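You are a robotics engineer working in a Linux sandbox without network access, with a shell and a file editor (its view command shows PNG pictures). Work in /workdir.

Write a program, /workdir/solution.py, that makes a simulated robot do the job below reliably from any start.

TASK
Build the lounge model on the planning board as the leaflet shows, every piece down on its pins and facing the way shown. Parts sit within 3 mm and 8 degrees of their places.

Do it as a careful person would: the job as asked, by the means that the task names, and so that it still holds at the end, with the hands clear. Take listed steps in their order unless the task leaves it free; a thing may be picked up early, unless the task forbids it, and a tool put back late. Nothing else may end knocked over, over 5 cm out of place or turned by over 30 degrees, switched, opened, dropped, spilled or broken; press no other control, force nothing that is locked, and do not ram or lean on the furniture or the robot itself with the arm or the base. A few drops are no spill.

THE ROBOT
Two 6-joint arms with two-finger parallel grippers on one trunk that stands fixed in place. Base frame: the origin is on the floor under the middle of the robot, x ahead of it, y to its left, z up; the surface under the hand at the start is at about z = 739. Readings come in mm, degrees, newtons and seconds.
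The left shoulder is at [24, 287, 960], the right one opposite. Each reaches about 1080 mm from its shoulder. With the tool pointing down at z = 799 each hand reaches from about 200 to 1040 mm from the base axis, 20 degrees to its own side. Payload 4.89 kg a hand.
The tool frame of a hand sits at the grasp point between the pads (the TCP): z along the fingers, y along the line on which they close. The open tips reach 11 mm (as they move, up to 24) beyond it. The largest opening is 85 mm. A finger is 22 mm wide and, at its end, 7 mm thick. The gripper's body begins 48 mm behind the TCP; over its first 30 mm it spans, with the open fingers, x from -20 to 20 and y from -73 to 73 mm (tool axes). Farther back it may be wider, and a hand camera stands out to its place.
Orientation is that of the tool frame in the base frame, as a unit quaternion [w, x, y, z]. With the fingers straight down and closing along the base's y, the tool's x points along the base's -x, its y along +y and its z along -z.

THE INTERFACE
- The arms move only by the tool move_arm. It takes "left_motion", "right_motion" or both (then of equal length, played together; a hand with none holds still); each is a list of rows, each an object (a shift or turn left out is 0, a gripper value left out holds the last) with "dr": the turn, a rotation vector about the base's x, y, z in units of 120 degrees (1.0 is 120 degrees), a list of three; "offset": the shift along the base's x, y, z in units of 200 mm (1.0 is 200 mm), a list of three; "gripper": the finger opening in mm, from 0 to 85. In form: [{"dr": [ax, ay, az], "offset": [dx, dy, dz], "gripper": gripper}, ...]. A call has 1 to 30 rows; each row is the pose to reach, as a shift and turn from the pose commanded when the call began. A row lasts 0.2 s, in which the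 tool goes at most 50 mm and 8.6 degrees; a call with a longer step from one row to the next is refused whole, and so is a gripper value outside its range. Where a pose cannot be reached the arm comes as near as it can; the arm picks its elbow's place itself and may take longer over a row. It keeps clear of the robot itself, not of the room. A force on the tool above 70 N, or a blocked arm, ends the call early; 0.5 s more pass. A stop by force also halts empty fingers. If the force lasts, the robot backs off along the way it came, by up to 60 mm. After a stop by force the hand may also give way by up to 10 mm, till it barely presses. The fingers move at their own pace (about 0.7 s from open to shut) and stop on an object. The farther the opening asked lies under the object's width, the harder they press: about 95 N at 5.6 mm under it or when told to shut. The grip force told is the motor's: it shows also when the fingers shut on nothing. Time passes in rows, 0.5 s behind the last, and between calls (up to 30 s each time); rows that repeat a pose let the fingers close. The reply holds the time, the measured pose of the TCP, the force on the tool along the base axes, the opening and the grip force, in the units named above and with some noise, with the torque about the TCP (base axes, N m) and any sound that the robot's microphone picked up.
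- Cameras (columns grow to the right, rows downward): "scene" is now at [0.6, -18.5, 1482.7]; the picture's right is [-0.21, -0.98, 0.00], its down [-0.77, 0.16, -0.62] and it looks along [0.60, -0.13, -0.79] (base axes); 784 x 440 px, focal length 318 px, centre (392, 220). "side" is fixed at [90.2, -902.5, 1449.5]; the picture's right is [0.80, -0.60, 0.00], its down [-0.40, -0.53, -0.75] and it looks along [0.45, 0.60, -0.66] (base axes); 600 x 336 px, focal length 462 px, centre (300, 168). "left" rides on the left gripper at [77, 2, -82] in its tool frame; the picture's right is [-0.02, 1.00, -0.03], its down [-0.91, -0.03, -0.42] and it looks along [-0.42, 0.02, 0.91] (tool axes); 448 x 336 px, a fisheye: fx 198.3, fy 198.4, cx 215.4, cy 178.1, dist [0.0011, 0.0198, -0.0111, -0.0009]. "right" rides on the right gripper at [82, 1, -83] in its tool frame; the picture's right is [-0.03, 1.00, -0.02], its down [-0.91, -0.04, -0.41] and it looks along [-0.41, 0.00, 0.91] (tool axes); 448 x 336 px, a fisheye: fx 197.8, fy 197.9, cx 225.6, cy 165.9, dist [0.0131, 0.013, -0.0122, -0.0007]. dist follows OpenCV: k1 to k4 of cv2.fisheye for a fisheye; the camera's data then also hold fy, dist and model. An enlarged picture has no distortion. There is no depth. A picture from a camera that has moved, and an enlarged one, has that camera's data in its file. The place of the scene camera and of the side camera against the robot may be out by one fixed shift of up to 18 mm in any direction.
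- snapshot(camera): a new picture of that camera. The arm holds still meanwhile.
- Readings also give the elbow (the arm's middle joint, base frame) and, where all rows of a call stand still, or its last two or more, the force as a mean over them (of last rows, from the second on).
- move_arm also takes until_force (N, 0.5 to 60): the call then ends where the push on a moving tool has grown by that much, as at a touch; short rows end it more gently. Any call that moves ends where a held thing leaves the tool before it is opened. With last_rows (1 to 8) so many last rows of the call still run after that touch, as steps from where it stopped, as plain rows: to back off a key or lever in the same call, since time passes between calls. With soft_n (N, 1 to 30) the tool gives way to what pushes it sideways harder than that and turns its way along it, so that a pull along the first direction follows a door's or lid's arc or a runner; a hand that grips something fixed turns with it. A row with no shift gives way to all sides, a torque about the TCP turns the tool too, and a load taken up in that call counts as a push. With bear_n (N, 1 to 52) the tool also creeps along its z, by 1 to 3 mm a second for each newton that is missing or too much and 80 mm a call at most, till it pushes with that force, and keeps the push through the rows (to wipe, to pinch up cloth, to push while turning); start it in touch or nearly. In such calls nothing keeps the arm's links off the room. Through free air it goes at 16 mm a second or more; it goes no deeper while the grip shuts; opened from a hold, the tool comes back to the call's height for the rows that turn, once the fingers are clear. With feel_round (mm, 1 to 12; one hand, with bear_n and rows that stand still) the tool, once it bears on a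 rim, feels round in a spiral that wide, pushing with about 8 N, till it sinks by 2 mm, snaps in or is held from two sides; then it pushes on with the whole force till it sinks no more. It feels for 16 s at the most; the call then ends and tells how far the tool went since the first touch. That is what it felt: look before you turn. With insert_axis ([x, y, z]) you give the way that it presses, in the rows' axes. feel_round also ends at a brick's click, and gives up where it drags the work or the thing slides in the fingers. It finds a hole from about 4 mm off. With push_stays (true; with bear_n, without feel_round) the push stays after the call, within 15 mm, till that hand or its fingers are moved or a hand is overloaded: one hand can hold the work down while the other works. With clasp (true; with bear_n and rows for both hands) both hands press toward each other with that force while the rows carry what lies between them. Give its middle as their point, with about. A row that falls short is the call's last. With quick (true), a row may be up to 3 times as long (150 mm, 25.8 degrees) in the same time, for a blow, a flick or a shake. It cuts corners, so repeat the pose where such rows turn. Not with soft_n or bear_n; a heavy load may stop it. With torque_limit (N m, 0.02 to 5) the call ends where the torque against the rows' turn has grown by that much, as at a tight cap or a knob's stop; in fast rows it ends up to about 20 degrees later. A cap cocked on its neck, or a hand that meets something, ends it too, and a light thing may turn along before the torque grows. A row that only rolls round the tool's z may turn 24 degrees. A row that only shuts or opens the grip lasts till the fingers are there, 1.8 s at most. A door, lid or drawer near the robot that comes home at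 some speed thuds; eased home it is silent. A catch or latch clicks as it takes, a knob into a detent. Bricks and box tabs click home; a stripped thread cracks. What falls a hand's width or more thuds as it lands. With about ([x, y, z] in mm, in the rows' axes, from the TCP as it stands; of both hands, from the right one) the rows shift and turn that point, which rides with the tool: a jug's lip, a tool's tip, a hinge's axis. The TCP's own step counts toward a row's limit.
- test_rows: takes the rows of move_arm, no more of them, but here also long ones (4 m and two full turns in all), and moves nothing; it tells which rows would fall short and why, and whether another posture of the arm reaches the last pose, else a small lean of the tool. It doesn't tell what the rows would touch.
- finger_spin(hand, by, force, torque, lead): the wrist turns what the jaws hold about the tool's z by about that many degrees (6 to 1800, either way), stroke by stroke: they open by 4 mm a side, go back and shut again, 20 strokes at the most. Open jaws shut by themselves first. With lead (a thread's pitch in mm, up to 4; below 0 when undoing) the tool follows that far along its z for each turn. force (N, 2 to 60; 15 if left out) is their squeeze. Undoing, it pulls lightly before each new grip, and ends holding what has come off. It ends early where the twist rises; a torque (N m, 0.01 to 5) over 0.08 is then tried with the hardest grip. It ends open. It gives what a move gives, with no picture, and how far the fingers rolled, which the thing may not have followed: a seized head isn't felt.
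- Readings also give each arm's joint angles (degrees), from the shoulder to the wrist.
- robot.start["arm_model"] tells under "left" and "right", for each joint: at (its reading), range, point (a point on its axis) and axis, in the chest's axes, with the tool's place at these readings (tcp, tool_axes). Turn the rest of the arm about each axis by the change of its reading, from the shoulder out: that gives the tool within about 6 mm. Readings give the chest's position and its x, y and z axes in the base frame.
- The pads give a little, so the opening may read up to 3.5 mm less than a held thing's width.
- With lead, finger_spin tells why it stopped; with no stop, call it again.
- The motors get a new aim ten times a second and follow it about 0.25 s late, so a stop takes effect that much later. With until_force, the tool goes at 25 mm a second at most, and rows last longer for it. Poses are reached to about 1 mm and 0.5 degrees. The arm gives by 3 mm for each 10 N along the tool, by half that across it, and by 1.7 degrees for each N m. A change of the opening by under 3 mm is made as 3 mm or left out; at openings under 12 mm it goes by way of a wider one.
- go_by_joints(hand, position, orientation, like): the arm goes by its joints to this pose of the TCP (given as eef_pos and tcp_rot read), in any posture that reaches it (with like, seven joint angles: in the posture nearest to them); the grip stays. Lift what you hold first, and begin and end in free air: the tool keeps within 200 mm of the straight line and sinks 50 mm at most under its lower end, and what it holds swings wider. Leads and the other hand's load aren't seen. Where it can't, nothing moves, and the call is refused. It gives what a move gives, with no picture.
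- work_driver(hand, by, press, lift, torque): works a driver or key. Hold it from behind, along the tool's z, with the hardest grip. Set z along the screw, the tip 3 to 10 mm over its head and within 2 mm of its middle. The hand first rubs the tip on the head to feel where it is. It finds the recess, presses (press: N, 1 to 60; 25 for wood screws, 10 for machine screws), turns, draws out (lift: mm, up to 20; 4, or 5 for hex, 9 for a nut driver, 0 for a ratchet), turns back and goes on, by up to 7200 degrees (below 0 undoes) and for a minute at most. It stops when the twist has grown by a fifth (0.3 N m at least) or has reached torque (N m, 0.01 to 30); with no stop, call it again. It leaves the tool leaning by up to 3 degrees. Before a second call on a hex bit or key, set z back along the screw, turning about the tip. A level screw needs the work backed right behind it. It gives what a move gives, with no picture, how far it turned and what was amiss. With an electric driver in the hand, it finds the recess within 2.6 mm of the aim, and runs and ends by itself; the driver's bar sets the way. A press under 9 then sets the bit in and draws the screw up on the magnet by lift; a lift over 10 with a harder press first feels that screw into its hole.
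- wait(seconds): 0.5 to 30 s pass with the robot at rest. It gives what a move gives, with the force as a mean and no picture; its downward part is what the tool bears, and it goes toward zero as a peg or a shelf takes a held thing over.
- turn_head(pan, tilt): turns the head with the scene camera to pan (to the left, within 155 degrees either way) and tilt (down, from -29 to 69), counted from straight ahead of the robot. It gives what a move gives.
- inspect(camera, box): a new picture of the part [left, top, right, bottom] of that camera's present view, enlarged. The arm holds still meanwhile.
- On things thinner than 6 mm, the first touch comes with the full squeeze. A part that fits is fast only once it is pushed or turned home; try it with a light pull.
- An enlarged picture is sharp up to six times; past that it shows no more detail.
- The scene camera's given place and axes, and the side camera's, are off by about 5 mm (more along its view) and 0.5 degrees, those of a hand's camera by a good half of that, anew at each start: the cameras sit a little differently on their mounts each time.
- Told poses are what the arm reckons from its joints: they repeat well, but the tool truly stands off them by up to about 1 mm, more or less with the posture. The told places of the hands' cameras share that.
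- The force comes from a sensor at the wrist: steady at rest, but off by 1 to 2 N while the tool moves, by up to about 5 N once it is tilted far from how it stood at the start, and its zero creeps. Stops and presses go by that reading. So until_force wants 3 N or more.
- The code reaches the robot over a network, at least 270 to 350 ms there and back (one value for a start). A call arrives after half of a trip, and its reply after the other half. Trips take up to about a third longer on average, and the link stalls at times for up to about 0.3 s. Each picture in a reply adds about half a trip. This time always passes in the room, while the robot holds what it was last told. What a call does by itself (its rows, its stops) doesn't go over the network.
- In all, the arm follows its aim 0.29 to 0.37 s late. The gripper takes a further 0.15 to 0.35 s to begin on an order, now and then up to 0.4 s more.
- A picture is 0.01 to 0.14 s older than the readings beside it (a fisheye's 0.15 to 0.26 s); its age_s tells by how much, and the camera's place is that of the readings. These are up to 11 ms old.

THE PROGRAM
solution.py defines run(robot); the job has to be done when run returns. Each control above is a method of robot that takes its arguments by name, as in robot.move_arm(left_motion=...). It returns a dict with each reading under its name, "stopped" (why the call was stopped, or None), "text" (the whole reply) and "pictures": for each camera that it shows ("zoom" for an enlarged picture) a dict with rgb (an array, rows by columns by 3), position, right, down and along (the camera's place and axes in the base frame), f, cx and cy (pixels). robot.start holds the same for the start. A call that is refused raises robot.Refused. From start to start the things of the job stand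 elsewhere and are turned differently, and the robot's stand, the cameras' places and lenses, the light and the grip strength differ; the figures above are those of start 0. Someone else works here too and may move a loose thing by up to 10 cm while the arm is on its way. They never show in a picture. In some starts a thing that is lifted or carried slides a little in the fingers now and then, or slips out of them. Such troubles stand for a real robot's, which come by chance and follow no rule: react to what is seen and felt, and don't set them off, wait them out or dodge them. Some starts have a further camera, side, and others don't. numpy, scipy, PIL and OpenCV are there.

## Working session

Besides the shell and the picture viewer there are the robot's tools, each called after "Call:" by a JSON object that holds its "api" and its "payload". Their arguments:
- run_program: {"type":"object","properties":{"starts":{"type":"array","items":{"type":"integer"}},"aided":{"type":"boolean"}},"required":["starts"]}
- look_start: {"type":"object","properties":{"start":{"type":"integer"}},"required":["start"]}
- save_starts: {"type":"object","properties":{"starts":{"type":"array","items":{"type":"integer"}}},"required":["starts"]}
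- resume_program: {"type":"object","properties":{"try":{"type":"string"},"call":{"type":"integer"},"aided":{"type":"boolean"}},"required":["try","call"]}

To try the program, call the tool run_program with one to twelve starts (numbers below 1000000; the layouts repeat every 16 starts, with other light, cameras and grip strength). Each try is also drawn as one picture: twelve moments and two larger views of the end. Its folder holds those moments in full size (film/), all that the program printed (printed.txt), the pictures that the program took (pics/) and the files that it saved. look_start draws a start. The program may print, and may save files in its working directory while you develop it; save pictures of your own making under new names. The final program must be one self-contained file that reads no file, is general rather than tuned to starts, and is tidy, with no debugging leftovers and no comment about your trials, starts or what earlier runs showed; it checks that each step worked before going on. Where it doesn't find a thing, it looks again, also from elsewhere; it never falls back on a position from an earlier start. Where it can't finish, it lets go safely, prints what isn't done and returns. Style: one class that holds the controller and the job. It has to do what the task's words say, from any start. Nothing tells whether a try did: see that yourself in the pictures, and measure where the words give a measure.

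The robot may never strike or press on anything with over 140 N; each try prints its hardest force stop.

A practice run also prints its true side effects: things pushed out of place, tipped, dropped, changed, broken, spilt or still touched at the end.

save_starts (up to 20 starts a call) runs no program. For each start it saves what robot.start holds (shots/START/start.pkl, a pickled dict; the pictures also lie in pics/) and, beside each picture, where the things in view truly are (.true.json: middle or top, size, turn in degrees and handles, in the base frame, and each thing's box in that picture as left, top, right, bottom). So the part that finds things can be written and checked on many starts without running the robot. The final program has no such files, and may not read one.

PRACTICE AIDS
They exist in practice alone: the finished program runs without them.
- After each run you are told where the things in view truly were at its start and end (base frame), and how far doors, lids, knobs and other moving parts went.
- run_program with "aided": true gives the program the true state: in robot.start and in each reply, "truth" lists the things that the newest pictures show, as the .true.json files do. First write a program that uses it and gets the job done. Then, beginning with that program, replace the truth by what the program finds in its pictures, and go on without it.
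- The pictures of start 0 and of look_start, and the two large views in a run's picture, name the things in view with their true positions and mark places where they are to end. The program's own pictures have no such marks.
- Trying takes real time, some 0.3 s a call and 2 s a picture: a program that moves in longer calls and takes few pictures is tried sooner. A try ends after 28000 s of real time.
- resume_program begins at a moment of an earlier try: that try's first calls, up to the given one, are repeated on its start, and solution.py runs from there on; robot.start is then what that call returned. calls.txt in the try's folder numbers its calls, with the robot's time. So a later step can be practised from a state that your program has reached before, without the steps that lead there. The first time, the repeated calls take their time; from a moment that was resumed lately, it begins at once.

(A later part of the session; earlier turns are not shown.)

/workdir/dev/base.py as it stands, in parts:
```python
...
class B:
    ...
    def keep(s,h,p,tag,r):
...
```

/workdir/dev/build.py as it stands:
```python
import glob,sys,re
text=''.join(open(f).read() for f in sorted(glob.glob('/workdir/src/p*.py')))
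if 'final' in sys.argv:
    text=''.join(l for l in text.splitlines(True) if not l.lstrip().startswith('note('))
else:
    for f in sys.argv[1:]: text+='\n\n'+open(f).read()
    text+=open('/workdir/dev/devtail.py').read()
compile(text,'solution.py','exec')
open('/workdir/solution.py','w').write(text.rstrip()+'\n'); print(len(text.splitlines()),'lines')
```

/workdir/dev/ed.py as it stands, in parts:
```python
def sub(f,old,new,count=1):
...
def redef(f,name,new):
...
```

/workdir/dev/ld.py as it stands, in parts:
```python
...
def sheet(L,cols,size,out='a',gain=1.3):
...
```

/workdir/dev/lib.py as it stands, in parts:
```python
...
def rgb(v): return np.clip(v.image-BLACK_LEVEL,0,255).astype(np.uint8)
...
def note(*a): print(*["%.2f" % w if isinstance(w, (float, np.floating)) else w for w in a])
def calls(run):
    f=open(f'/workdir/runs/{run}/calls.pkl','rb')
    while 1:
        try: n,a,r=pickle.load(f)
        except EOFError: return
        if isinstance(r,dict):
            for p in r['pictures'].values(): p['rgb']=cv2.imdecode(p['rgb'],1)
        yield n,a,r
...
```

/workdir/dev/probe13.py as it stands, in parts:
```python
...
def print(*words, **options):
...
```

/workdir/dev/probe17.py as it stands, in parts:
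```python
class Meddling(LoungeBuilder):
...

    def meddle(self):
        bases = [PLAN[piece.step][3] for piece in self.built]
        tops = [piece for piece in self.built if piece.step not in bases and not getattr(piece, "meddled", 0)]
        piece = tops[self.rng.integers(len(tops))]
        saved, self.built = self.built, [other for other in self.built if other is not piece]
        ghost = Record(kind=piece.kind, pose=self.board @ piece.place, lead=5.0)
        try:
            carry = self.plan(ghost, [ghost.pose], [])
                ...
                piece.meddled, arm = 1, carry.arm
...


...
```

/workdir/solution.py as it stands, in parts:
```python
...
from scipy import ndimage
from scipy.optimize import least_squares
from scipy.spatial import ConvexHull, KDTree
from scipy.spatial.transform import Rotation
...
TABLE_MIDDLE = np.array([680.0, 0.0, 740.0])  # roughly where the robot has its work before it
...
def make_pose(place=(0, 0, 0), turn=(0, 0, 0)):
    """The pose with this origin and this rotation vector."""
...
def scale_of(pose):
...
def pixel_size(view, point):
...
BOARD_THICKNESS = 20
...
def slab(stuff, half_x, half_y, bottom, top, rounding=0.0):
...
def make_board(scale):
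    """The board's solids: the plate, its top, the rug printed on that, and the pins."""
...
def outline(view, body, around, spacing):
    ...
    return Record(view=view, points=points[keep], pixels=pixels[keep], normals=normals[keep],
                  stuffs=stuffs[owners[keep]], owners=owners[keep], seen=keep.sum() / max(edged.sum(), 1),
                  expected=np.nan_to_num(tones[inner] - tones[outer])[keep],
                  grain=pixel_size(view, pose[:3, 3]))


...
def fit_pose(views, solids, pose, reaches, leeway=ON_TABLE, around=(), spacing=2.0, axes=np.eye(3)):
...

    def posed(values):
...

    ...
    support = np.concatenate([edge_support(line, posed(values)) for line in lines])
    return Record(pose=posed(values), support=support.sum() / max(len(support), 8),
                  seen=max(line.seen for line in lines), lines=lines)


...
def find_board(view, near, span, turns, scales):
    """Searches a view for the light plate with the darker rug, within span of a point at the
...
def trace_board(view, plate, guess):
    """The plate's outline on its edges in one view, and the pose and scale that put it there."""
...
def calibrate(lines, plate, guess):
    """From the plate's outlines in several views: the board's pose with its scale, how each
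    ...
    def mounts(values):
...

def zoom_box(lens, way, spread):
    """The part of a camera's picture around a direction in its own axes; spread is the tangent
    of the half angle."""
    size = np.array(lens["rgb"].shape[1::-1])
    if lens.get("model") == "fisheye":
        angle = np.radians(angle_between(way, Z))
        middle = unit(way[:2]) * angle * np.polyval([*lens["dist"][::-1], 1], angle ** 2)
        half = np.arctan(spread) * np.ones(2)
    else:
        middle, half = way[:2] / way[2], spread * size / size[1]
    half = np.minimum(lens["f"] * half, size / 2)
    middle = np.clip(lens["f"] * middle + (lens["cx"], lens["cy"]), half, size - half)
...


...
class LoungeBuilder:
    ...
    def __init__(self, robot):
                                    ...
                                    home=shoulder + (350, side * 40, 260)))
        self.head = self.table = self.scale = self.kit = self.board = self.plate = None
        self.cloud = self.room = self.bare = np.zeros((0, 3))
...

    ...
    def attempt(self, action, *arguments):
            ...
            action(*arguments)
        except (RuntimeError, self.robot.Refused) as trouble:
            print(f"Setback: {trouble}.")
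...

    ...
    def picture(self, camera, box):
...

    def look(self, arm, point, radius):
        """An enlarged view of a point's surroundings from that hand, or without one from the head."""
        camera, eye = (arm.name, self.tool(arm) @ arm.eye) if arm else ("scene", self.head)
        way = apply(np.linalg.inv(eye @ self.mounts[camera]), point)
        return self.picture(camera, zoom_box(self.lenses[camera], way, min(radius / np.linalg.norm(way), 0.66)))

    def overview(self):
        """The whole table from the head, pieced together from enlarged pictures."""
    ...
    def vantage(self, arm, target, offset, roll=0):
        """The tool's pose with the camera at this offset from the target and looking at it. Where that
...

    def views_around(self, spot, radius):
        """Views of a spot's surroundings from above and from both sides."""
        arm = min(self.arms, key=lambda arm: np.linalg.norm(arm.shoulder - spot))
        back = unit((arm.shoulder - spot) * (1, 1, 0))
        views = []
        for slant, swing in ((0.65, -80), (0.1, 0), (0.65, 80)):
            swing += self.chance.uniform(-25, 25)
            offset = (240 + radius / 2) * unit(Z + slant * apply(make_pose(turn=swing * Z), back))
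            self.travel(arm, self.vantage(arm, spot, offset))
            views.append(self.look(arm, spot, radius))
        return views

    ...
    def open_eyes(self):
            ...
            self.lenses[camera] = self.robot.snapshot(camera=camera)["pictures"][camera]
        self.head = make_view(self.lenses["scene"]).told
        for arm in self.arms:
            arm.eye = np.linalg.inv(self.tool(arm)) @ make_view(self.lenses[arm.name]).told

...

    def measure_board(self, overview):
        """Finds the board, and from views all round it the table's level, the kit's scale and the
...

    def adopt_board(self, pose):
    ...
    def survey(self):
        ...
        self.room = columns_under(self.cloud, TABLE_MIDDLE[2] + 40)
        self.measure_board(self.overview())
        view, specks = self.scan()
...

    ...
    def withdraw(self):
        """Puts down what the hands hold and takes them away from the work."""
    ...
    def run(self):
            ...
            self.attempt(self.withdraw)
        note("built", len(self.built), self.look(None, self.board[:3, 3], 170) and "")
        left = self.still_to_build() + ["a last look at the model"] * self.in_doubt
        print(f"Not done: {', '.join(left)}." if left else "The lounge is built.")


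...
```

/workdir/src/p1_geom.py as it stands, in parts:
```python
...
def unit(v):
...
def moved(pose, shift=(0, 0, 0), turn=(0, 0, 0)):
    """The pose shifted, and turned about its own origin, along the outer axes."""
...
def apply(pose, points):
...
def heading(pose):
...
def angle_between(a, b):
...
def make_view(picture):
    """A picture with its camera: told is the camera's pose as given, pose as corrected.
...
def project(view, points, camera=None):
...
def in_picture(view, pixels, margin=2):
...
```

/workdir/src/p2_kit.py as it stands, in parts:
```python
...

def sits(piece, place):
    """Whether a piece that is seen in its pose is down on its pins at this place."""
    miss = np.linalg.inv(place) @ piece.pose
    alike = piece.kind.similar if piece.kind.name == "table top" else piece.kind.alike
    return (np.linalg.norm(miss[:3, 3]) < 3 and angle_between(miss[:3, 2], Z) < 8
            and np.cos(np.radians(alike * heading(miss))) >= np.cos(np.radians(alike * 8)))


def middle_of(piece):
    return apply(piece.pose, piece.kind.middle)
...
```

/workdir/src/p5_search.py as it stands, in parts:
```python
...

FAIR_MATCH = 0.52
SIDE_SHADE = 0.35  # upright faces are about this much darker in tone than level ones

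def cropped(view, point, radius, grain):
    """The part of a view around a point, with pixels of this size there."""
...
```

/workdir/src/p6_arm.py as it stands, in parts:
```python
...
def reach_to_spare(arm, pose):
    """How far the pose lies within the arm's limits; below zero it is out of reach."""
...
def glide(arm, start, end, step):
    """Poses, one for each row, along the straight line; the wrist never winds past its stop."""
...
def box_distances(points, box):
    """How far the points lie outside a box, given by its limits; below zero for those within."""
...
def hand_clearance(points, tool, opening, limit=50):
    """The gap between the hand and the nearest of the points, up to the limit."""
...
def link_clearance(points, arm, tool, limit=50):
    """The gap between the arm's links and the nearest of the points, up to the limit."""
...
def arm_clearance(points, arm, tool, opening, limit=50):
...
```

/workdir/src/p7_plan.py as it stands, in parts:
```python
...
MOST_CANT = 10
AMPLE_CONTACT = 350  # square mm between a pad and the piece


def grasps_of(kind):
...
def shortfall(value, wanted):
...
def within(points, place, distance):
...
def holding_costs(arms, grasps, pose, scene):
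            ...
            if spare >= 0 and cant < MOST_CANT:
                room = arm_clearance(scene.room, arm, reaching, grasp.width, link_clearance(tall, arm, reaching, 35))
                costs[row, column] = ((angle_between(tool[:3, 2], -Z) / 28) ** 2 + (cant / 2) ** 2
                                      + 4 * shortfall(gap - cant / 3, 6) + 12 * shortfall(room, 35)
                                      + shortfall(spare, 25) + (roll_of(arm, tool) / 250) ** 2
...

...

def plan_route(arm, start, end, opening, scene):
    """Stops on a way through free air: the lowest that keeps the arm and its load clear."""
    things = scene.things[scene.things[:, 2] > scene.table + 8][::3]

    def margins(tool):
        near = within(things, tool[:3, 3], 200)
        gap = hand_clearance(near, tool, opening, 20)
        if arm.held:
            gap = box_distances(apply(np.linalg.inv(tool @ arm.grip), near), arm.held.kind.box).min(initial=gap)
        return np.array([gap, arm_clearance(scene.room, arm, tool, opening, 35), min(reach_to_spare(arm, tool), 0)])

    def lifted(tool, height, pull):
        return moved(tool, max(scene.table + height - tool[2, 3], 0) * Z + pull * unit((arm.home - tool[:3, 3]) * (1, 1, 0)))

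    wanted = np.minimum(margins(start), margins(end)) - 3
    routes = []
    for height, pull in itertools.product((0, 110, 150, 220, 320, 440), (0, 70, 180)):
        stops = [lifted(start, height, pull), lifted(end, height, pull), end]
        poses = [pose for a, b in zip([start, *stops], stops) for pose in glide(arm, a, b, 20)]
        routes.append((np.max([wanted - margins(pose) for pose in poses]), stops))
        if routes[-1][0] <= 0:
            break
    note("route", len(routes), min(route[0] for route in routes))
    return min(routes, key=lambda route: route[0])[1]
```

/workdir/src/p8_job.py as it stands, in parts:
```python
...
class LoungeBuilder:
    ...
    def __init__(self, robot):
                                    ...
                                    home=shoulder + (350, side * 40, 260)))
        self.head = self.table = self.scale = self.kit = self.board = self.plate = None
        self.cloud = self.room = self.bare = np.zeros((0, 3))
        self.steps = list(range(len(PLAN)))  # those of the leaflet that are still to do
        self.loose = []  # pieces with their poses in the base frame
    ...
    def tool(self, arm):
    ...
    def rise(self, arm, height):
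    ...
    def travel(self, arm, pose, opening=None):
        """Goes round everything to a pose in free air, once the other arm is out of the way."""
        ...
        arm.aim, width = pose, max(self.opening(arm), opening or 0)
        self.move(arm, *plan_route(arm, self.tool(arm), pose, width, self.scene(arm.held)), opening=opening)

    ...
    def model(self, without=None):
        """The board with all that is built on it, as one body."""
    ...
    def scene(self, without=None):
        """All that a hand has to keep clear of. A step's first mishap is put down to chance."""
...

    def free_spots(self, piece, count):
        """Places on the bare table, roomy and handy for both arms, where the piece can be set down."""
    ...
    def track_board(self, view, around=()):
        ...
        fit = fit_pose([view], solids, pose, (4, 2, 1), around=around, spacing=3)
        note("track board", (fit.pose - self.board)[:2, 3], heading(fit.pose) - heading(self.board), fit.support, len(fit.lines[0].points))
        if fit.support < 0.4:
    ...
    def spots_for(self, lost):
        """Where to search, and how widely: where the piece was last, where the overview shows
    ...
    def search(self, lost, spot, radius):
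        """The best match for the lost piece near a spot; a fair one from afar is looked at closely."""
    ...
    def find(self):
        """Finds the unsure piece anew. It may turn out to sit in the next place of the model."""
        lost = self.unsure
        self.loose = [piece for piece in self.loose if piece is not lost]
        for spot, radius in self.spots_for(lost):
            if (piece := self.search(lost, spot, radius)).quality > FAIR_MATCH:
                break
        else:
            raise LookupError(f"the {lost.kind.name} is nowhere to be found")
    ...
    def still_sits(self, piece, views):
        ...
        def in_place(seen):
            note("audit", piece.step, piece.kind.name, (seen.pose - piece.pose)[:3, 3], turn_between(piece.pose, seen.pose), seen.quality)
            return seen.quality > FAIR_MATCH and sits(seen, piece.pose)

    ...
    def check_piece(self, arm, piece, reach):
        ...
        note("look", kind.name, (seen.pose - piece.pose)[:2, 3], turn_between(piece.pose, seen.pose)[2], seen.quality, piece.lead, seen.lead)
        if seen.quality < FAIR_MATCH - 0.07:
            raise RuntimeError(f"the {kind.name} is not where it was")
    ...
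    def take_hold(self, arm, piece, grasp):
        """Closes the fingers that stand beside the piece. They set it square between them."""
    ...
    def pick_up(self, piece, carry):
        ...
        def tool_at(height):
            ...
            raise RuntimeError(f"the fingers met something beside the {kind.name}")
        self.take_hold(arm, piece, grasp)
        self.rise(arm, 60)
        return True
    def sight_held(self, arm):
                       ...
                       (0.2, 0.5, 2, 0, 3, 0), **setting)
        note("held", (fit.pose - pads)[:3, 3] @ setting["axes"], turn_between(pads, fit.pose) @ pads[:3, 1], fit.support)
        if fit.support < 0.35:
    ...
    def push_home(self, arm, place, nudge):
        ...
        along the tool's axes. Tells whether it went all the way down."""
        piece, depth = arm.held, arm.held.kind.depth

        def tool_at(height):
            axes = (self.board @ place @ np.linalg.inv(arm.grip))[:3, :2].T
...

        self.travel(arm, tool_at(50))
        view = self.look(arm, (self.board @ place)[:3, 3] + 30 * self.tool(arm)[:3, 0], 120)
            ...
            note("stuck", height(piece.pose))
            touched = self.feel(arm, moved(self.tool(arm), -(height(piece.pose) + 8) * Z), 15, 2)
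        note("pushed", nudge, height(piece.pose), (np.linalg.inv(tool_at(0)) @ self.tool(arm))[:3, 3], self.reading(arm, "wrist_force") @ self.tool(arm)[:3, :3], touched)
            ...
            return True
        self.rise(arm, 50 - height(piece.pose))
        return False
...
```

```bash
cd /workdir/dev; export OMP_NUM_THREADS=1 OPENBLAS_NUM_THREADS=1; cat > q3.py <<'E'
"""q3.py RUN X Y Z R A B: crops around a point from every hand/head picture between calls A and B that shows it"""
from lib import *
run=sys.argv[1]; P=np.array(sys.argv[2:5],float); R=float(sys.argv[5]); a,b=map(int,sys.argv[6:8]); S=[]; last=-9
for i,(n,args,r) in enumerate(calls(run)):
    if i>b: break
    if i>=a and n=='inspect':
        v=make_view(r['pictures']['zoom'])
        if in_picture(v,project(v,P),15) and i-last>3:
            last=i; im=rgb(cropped(v,P,R,R/100)).copy(); cv2.putText(im,'%d %s'%(i,args['camera'][0]),(5,22),0,.7,(255,255,0),2); S.append(im)
print(len(S)); sheet(S[:32],8,200,gain=1.1)
E
python3 q3.py 017_start171 862 -42 802 70 515 650; cp ../pics/a.png ../pics/b.png; python3 q3.py 017_start172 784 34 806 70 205 645; python3 -c "
import cv2,numpy as np
a,b=cv2.imread('/workdir/pics/b.png'),cv2.imread('/workdir/pics/a.png'); cv2.imwrite('/workdir/pics/a.png',np.vstack([a,b]))"
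```

```text
11
44
```

View /workdir/pics/a.png

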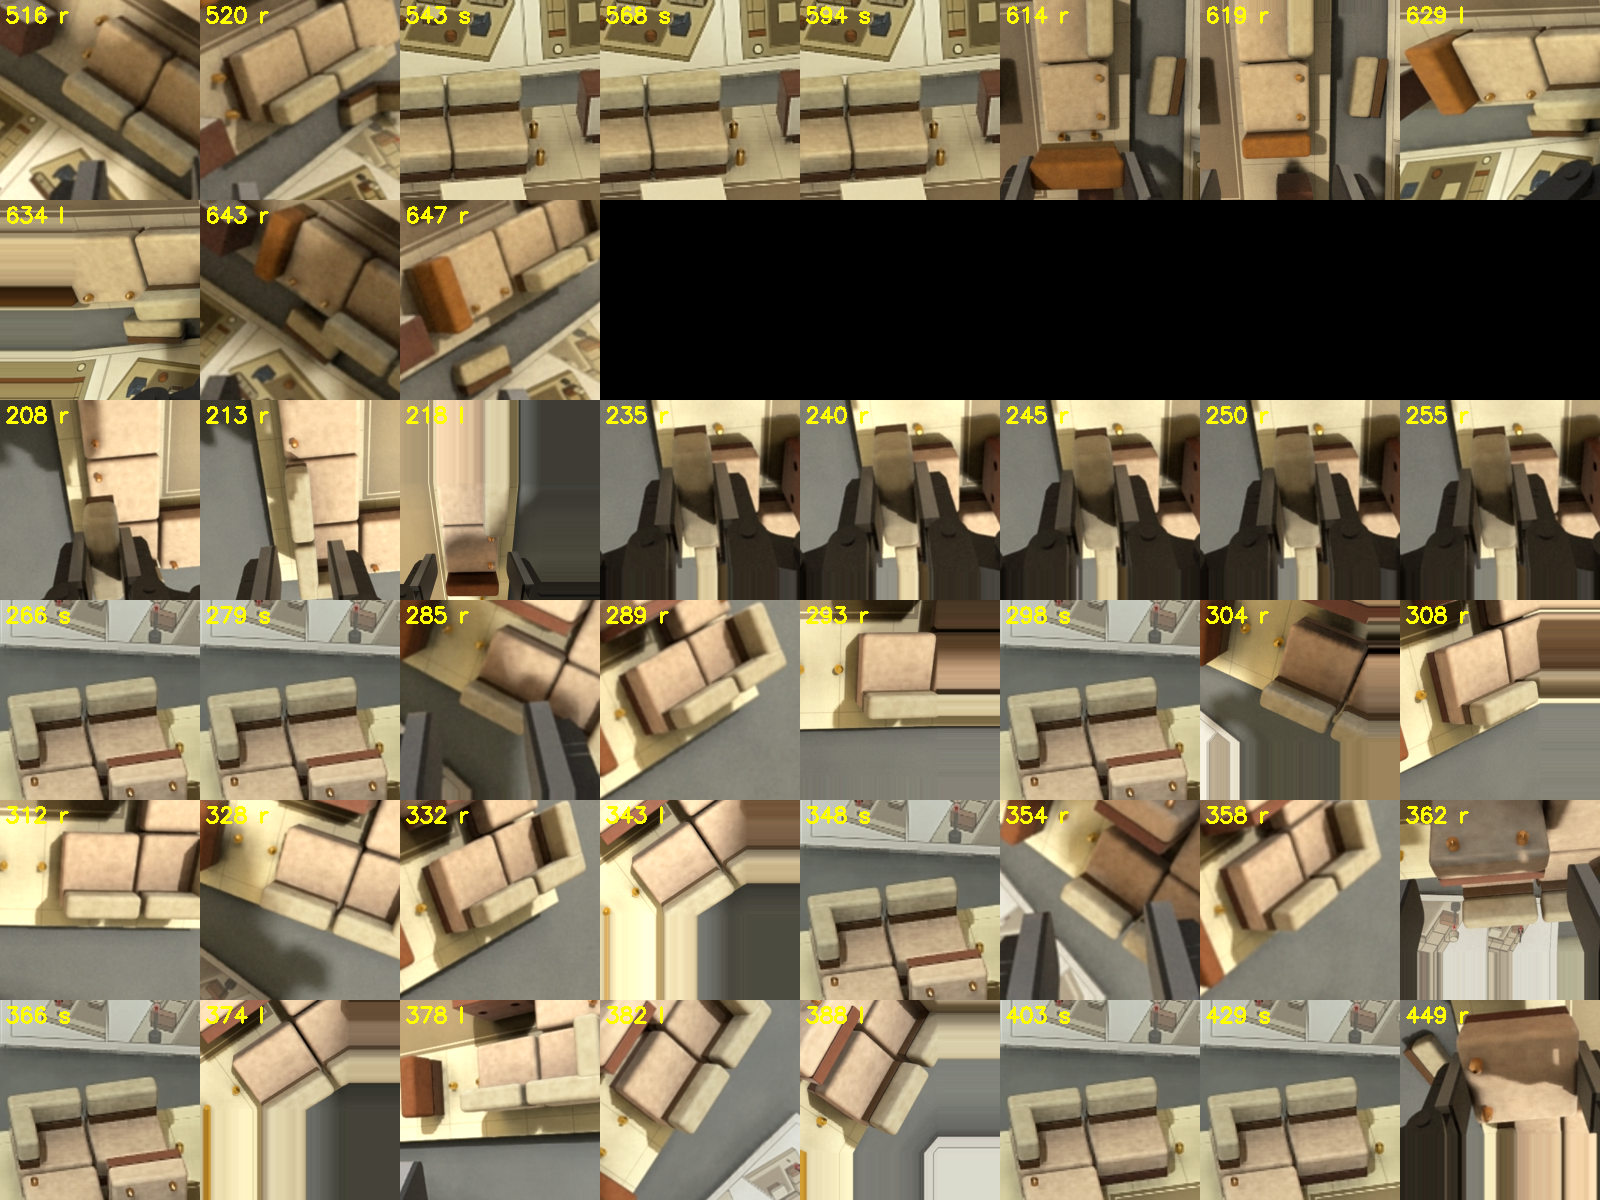

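```bash
cd /workdir/dev; export OMP_NUM_THREADS=1 OPENBLAS_NUM_THREADS=1; cp -r ../src ../bak/src_017; python3 - <<'E'
from ed import *
redef('p7','plan_route','''
def plan_route(arm, start, end, opening, scene):
    """Stops on a way through free air: the lowest that keeps the arm and its load clear."""
    things = scene.things[scene.things[:, 2] > scene.table + 8][::3]

    def margins(tool):
        near = within(things, tool[:3, 3], 200)
        gap = hand_clearance(near, tool, opening, THING_MARGIN)
        if arm.held:
            gap = box_distances(apply(np.linalg.inv(tool @ arm.grip), near), arm.held.kind.box).min(initial=gap)
        return np.array([gap, arm_clearance(scene.room, arm, tool, opening, ROOM_MARGIN), reach_to_spare(arm, tool)])

    def wanted(tool):
        """Less than the full margins will do only close to an end that has less."""
        eased = [margin + 0.3 * np.linalg.norm((tool - pose)[:2, 3]) for pose, margin in ends]
        return np.min([(THING_MARGIN, ROOM_MARGIN, 0), *eased], 0) - 3

    def lifted(tool, height, pull):
        homeward = unit((arm.home - tool[:3, 3]) * (1, 1, 0))
        return moved(tool, max(scene.table + height - tool[2, 3], 0) * Z + pull * homeward)

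    ends, routes = [(start, margins(start)), (end, margins(end))], []
    for height, pull in itertools.product((0, 110, 150, 220, 320, 440), (0, 70, 180)):
        stops = [lifted(start, height, pull), lifted(end, height, pull), end]
        poses = [pose for a, b in zip([start, *stops], stops) for pose in glide(arm, a, b, 20)]
        routes.append((np.max([wanted(pose) - margins(pose) for pose in poses]), stops))
        if routes[-1][0] <= 0:
            break
    note("route", len(routes), min(route[0] for route in routes), np.argmin([route[0] for route in routes]))
    return min(routes, key=lambda route: route[0])[1]
''')
sub('p7','''AMPLE_CONTACT = 350  # square mm between a pad and the piece
''','''AMPLE_CONTACT = 350  # square mm between a pad and the piece
THING_MARGIN, ROOM_MARGIN = 20, 35  # kept from the kit and from all else
''')
sub('p7','''                room = arm_clearance(scene.room, arm, reaching, grasp.width, link_clearance(tall, arm, reaching, 35))
''','''                room = link_clearance(tall, arm, reaching, ROOM_MARGIN)
                room = arm_clearance(scene.room, arm, reaching, grasp.width, room)
''')
sub('p7','12 * shortfall(room, 35)','12 * shortfall(room, ROOM_MARGIN)')
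redef('p2','sits','''
def sits(piece, place):
    """Whether a piece that is seen in its pose is down on its pins at this place."""
    kind, miss = piece.kind, np.linalg.inv(place) @ piece.pose
    x, y, z = apply(miss, kind.middle) - kind.middle
    alike = kind.similar if kind.name == "table top" else kind.alike
    return (np.linalg.norm([x, y, max(z, -z / 2)]) < 3 and angle_between(miss[:3, 2], Z) < 8
            and np.cos(np.radians(alike * heading(miss))) >= np.cos(np.radians(alike * 8)))
''')
sub('p5','FAIR_MATCH = 0.52\n','FAIR_MATCH, POOR_MATCH = 0.52, 0.43\n')
sub('p8','''        """Finds the unsure piece anew. It may turn out to sit in the next place of the model."""
        lost = self.unsure
        self.loose = [piece for piece in self.loose if piece is not lost]
        for spot, radius in self.spots_for(lost):
            if (piece := self.search(lost, spot, radius)).quality > FAIR_MATCH:
                break
''','''        """Finds the unsure piece anew; the longer that takes, the poorer a match will do. The piece
        may turn out to sit in the next place of the model."""
        lost, matches = self.unsure, []
        self.loose = [piece for piece in self.loose if piece is not lost]
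        for spot, radius in self.spots_for(lost):
            matches.append(self.search(lost, spot, radius))
            piece = max(matches, key=lambda match: match.quality)
            if piece.quality > np.interp(len(matches), (2, 10), (FAIR_MATCH, POOR_MATCH)):
                break
''')
sub('p8','return seen.quality > FAIR_MATCH and sits(seen, piece.pose)','return seen.quality > POOR_MATCH and sits(seen, piece.pose)')
sub('p8','if seen.quality < FAIR_MATCH - 0.07:','if seen.quality < min(piece.quality, FAIR_MATCH) - 0.07:')
sub('p8','-(height(piece.pose) + 8) * Z','-(height(piece.pose) + 14) * Z')
sub('p8','''    def free_spots(self, piece, count):''','''    def headroom(self, piece, pose):
        """How far the piece is lifted from this pose to be well above the things beside it."""
        near = within(self.scene(piece).things, apply(pose, piece.kind.middle), piece.kind.radius + 15)
        return max(near[:, 2].max(initial=0) + THING_MARGIN - apply(pose, piece.kind.points)[:, 2].min(), 50)

    def free_spots(self, piece, count):''')
sub('p8','''        self.take_hold(arm, piece, grasp)
        self.rise(arm, 60)''','''        self.take_hold(arm, piece, grasp)
        self.rise(arm, self.headroom(piece, piece.pose) + 10)''')
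sub('p8','''        piece, depth = arm.held, arm.held.kind.depth
''','''        piece, depth = arm.held, arm.held.kind.depth
        hover = self.headroom(piece, self.board @ place)
''')
sub('p8','self.travel(arm, tool_at(50))','self.travel(arm, tool_at(hover))')
sub('p8','self.rise(arm, 50 - height(piece.pose))','self.rise(arm, hover - height(piece.pose))')
E
grep -h route ../runs/016_*/notes.txt | awk '{c[$3]++; if($4>0) print "viol",$4} END{for(k in c) print k,c[k]}' | sort -n | tr '\n' ';'; sed -i 's/self.when = .*/self.when = [int(self.rng.integers(3, 12)), int(self.rng.integers(12, 19)), 19]/; s/lead=5.0)/lead=5.0, quality=0.3)/' probe17.py; python3 build.py probe17.py; timeout 500 python3 replay.py 016_start168 | grep -v "^track\|^look\|^grip\|^found\|^placed\|^PLAN\|^pushed" | tr '\n' ';'
```

```text
viol 0.63;1 820;2 36;3 16;4 5;5 2;6 1;7 18;18 1;1896 lines
route 1 -3.00 0;route 1 -3.00 0;route 1 -3.00 0;route 1 -3.00 0;route 1 -3.00 0;route 1 -3.00 0;route 1 -3.00 0;route 1 -3.00 0;route 1 -3.00 0;route 1 -3.00 0;route 1 -3.00 0;route 1 -3.00 0;route 1 -3.00 0;board [853.80 -40.38 762.92] -83.28 743.51 329.97 [  0.81   1.00   0.84   1.00   0.95   0.99   1.00   1.00   1.00   1.00   0.99   1.00   1.00];route 1 -3.00 0;route 1 -3.00 0;route 1 -3.00 0;route 1 -3.00 0;route 1 -3.00 0;route 1 -3.00 0;route 1 -0.50 0;route 1 -3.00 0;route 1 -3.00 0;route 1 -0.64 0;route 1 -3.00 0;route 1 -3.00 0;route 4 -3.00 3;route 1 -3.00 0;route 1 -3.00 0;route 2 -0.17 1;route 1 -3.00 0;route 1 -3.00 0;route 1 -3.00 0;route 1 -3.00 0;route 1 -3.00 0;route 1 -3.00 0;route 1 -3.00 0;route 1 -3.00 0;route 2 -3.00 1;route 1 -3.00 0;route 1 -3.00 0;route 2 -3.00 1;stuck -1.28;route 1 -3.00 0;route 18 0.63 0;route 1 -2.41 0;route 1 -3.00 0;route 1 -3.00 0;route 1 -2.97 0;route 1 -3.00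 0;route 2 -3.00 1;stuck 5.87;held [  0.70   0.07  -0.42] 0.48 0.74;route 1 -3.00 0;route 1 -3.00 0;route 1 -3.00 0;route 1 -3.00 0;route 1 -3.00 0;route 7 -2.53 6;Setback: the sideboard slipped out of the fingers.;TROUBLE the sideboard slipped out of the fingers;route 1 -3.00 0;route 1 -3.00 0;route 1 -3.00 0;route 1 -3.00 0;search sideboard [981.31 -393.36 823.86] 30 [1012.07 -427.15  12.55] tilt 88.95 q 0.68;CLEAR sideboard [1012.07 -427.15 756.06] tilt 88.95 90.00 right 15.74 contact 304 lean 43.61 45.00;route 7 -3.00 6;route 1 -3.00 0;route 1 -3.00 0;route 1 -3.00 0;route 1 -3.00 0;route 1 -3.00 0;search sideboard [555.00   0.00 797.76] 30 [555.61   1.24  54.60] tilt 89.96 q 0.65;CLEAR sideboard [555.61   1.24 798.11] tilt 89.96 0.00 left 5.16 contact 350 lean 44.96 45.00;route 1 -3.00 0;route 1 -3.00 0;route 1 -3.00 0;route 1 -3.00 0;route 1 -3.00 0;route 1 -3.00 0;route 1 -3.00 0;search sideboard [630.00 250.00 764.84] 30 [627.02 249.79  20.93] tilt 0.21 q 0.83;route 1 -3.00 0;route 1 -3.00 0;route 3 -3.00 2;route 1 -3.00 0;route 2 -3.00 1;route 1 -3.00 0;route 1 -3.00 0;Setback: the right arm fell short.;TROUBLE the right arm fell short;route 1 -3.00 0;diverged at 424: move_arm vs logged inspect;
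```

```bash
cd /workdir/dev; export OMP_NUM_THREADS=1 OPENBLAS_NUM_THREADS=1; python3 - <<'E'
from ed import *
redef('p8','look','''
    def look(self, arm, point, radius):
        """An enlarged view of a point's surroundings from that hand."""
        way = apply(np.linalg.inv(self.tool(arm) @ arm.eye @ self.mounts[arm.name]), point)
        return self.picture(arm.name, zoom_box(self.lenses[arm.name], way, min(radius / np.linalg.norm(way), 0.66)))
''')
redef('p6','zoom_box','''
def zoom_box(lens, way, spread):
    """The part of a hand camera's fisheye picture around a direction in its own axes; spread is
    the tangent of the half angle."""
    size = np.array(lens["rgb"].shape[1::-1])
    angle = np.radians(angle_between(way, Z))
    middle = unit(way[:2]) * angle * np.polyval([*lens["dist"][::-1], 1], angle ** 2)
    half = np.minimum(lens["f"] * np.arctan(spread), size / 2)
    middle = np.clip(lens["f"] * middle + (lens["cx"], lens["cy"]), half, size - half)
    return np.clip(np.r_[middle - half, middle + half], 0, np.r_[size, size]).round(1).tolist()
''') if False else None
sub('p8','self.head = self.table = self.scale','self.table = self.scale')
sub('p8','''        self.head = make_view(self.lenses["scene"]).told
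''','')
redef('p8','measure_board','''
    def table_views(self):
        """Views of the table's middle, first from the head and then from each hand."""
        yield self.overview()
        for arm in self.arms:
            self.travel(arm, self.vantage(arm, TABLE_MIDDLE, np.array([-250, arm.side * 100, 550])))
            yield self.look(arm, TABLE_MIDDLE, 450)

    def board_views(self):
        """Views of the board from the head, and with each hand from all round it."""
        self.withdraw()
        yield self.overview()
        middle = self.board[:3, 3]
        for arm in self.arms:
            for distance, slant, swing, roll in ((420, 0.2, 0, 0), (350, 0.7, 70, 90), (250, 0.25, 0, 160),
                                                 (260, 0.8, 0, 0), (350, 0.7, -70, -90), (240, 0.25, 0, -100)):
                self.travel(arm, self.vantage(arm, middle, distance * sight_line(arm, middle, slant, swing), roll))
                yield self.look(arm, middle, 220)

    def measure_board(self):
        """Finds the board, and from it the table's level, the kit's scale and the true places of the cameras."""
        plate = make_board(1)[:3]
        for view in self.table_views():
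            match, guess = find_board(view, TABLE_MIDDLE + BOARD_THICKNESS * Z, 450,
                                      np.arange(0, 360, 2.5), np.arange(0.85, 1.18, 0.025))
            if match > 0.6:
                break
        else:
            raise RuntimeError("the planning board is not to be seen")
        _, guess = trace_board(view, plate, guess)
        self.adopt_board(guess)
        lines = []
        for view in self.board_views():
            _, pose = find_board(view, guess[:3, 3], 70, heading(guess) + np.linspace(-3, 3, 5),
                                 scale_of(guess) * np.arange(0.86, 1.15, 0.015))
            lines.append(trace_board(view, plate, pose)[0])
        board, self.mounts, supports = calibrate(lines, plate, guess)
        self.adopt_board(board)
        note("board", self.board[:3, 3], heading(board), self.table, self.scale * 340, np.array(supports), match)
        if min(supports) < 0.5:
            raise RuntimeError("the views of the planning board do not agree")
''')
sub('p8','self.measure_board(self.overview())','self.measure_board()')
redef('p8','views_around','''
    def views_around(self, spot, radius):
        """Views of a spot's surroundings from one side, from above and from the other side."""
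        arm = min(self.arms, key=lambda arm: np.linalg.norm(arm.shoulder - spot))
        views = []
        for slant, swing in ((0.65, -80), (0.1, 0), (0.65, 80)):
            way = sight_line(arm, spot, slant, swing + self.chance.uniform(-25, 25))
            self.travel(arm, self.vantage(arm, spot, (240 + radius / 2) * way))
            views.append(self.look(arm, spot, radius))
        return views
''')
sub('p6','''def zoom_box(lens''','''def sight_line(arm, spot, slant, swing):
    """A direction up from a spot that slants toward the arm's shoulder, swung round by an angle."""
    return unit(Z + slant * apply(make_pose(turn=swing * Z), unit((arm.shoulder - spot) * (1, 1, 0))))


def zoom_box(lens''')
sub('p8','''        note("built", len(self.built), self.look(None, self.board[:3, 3], 170) and "")
''','''        note("built", len(self.built))
''')
sub('p8','except (RuntimeError, self.robot.Refused) as trouble:','except (RuntimeError, ValueError, cv2.error, self.robot.Refused) as trouble:')
E
python3 build.py final; awk 'length>120{print FILENAME": "FNR": "length": "$0}' ../solution.py; python3 -m pyflakes ../solution.py; python3 -m pycodestyle --max-line-length=120 ../solution.py 2>&1 | head; python3 - <<'E'
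import ast,re,collections
s=open('/workdir/solution.py').read(); t=ast.parse(s)
words=collections.Counter(re.findall(r'[A-Za-z_]\w*',s))
for n in ast.walk(t):
    if isinstance(n,ast.FunctionDef):
        if words[n.name]<2: print('unused def',n.name)
        loads={m.id for m in ast.walk(n) if isinstance(m,ast.Name) and isinstance(m.ctx,ast.Load)}
        for a in n.args.args:
            if a.arg not in loads and a.arg!='self': print('unused arg',n.name,a.arg)
        for m in ast.walk(n):
            if isinstance(m,ast.Name) and isinstance(m.ctx,ast.Store) and m.id not in loads and m.id!='_': print('unused var',n.name,m.id)
loads={m.id for m in ast.walk(t) if isinstance(m,ast.Name) and isinstance(m.ctx,ast.Load)}
for n in t.body:
    if isinstance(n,(ast.Import,ast.ImportFrom)):
        for a in n.names:
            if (a.asname or a.name) not in loads: print('unused import',a.name)
    if isinstance(n,ast.Assign):
        for m in ast.walk(n):
            if isinstance(m,ast.Name) and isinstance(m.ctx,ast.Store) and m.id not in loads: print('unused const',m.id)
att={m.attr for m in ast.walk(t) if isinstance(m,ast.Attribute) and isinstance(m.ctx,ast.Load)}
for n in ast.walk(t):
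    if isinstance(n,ast.Call) and getattr(n.func,'id','')=='Record':
        for k in n.keywords:
            if k.arg and k.arg not in att: print('unused field',k.arg)
    if isinstance(n,ast.Attribute) and isinstance(n.ctx,ast.Store) and n.attr not in att: print('unused attr',n.attr)
E
grep -h "^[0-9]* board" ../runs/01[0-7]_*/notes.txt | sed 's/.*\[\(.*\)\]$/\1/' | awk '{m=1;for(i=1;i<=NF;i++) if($i<m)m=$i; print m}' | sort -n | head -8 | tr '\n' ' '
```

```text
1799 lines
../solution.py: 278: 121:                            slab("white", 25.7, 25.7, 10, 10.02)], [((0, 0, 5), (26, 26, 5), "xyz")], alike=2, similar=4),
../solution.py: 1037: 121:                 if contact > 40 and between[:, 2].min() > tool[2, 3] - 44 and hand_clearance(beside, tool, width, 5) > 3:
python3.13: No module named pycodestyle
unused def __init__
unused import least_squares
unused field stuffs
unused field owners
unused field lines
0.65 0.66 0.67 0.74 0.78 0.8 0.81 0.81 
python3.13: No module named pyflakes
```

```bash
cd /workdir/dev; export OMP_NUM_THREADS=1 OPENBLAS_NUM_THREADS=1; python3 - <<'E'
from ed import *
sub('p1','from scipy.optimize import least_squares\n','')
sub('p3','''                  stuffs=stuffs[owners[keep]], owners=owners[keep], seen=keep.sum() / max(edged.sum(), 1),
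                  expected=np.nan_to_num(tones[inner] - tones[outer])[keep],
                  grain=pixel_size(view, pose[:3, 3]))''','''                  expected=np.nan_to_num(tones[inner] - tones[outer])[keep],
                  seen=keep.sum() / max(edged.sum(), 1), grain=pixel_size(view, pose[:3, 3]))''')
sub('p3','''    return Record(pose=posed(values), support=support.sum() / max(len(support), 8),
                  seen=max(line.seen for line in lines), lines=lines)''','''    return Record(pose=posed(values), support=support.sum() / max(len(support), 8),
                  seen=max(line.seen for line in lines))''')
sub('p2','''                           slab("white", 25.7, 25.7, 10, 10.02)], [((0, 0, 5), (26, 26, 5), "xyz")], alike=2, similar=4),
''','''                           slab("white", 25.7, 25.7, 10, 10.02)],
                          [((0, 0, 5), (26, 26, 5), "xyz")], alike=2, similar=4),
''')
sub('p7','''                if contact > 40 and between[:, 2].min() > tool[2, 3] - 44 and hand_clearance(beside, tool, width, 5) > 3:
''','''                clear_of_palm = between[:, 2].min() > tool[2, 3] - 44
                if contact > 40 and clear_of_palm and hand_clearance(beside, tool, width, 5) > 3:
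''')
redef('p6','zoom_box','''
def zoom_box(lens, way, spread):
    """The part of a hand camera's picture around a direction in its own axes; spread is the
    tangent of the half angle."""
    size = np.array(lens["rgb"].shape[1::-1])
    if lens.get("model") == "fisheye":
        angle = np.radians(angle_between(way, Z))
        middle, half = unit(way[:2]) * angle * np.polyval([*lens["dist"][::-1], 1], angle ** 2), np.arctan(spread)
    else:
        middle, half = way[:2] / way[2], spread
    half = np.minimum(lens["f"] * half, size / 2)
    middle = np.clip(lens["f"] * middle + (lens["cx"], lens["cy"]), half, size - half)
    return np.clip(np.r_[middle - half, middle + half], 0, np.r_[size, size]).round(1).tolist()
''')
E
python3 build.py; grep -n "def stops" -A4 ../solution.py; sed -n '/def withdraw/,$p' ../src/p8_job.py
```

```text
1870 lines
1355:    def stops(self, piece, rests):
1356-        """Poses for setting the piece down, resting in one of these ways."""
1357-        poses = [make_pose(spot, turn * Z) for spot in self.free_spots(piece, 3) for turn in range(0, 360, 30)]
1358-        return [pose @ moved(rest, apply(rest, piece.kind.middle) * (-1, -1, 0)) for pose in poses for rest in rests]
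1359-
    def withdraw(self):
        """Puts down what the hands hold and takes them away from the work."""
        for arm in self.arms:
            if self.tool(arm)[2, 3] < self.table + 110:
                self.rise(arm, 60)
            if arm.held:
                self.put_aside(arm)
            self.park(arm)

    def build(self):
        if not (self.attempt(self.survey) or self.attempt(self.survey)):
            return
        tries = Counter()
        while (self.steps or self.in_doubt) and tries[len(self.steps)] < MOST_TRIES:
            tries[len(self.steps)] += 1
            self.attempt(self.find if self.unsure else self.look_over if self.in_doubt else self.advance)

    def run(self):
        try:
            self.build()
        except LookupError as loss:
            print(f"Giving up: {loss}.")
        if not self.attempt(self.withdraw):
            self.attempt(self.withdraw)
        note("built", len(self.built))
        left = self.still_to_build() + ["a last look at the model"] * self.in_doubt
        print(f"Not done: {', '.join(left)}." if left else "The lounge is built.")


def run(robot):
    LoungeBuilder(robot).run()
```

```bash
cd /workdir/dev; export OMP_NUM_THREADS=1 OPENBLAS_NUM_THREADS=1; python3 - <<'E'
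from ed import *
sub('p8','''        self.table = self.scale = self.kit = self.board = self.plate = None
        self.cloud = self.room = self.bare = np.zeros((0, 3))
''','''        self.table, self.board = TABLE_MIDDLE[2], np.eye(4)  # till they are measured
        self.scale = self.kit = self.plate = None
        self.cloud = self.room = self.bare = self.plate_skin = np.zeros((0, 3))
''')
sub('p8',', fit.support, len(fit.lines[0].points))',', fit.support)')
s=open('probe17.py').read()
s=s.replace('''    def meddle(self):''','''    def table_views(self):
        return itertools.islice(super().table_views(), int(self.robot.start["left_eef_pos"][0] * 10) % 3, None)

    def spots_for(self, lost):
        return itertools.islice(super().spots_for(lost), 12)

    def meddle(self):''')
open('probe17.py','w').write(s)
E
python3 build.py probe17.py; timeout 100 python3 replay.py 016_start163 | tail -n 2
```

```text
1917 lines
diverged at 51: inspect vs logged move_arm
```

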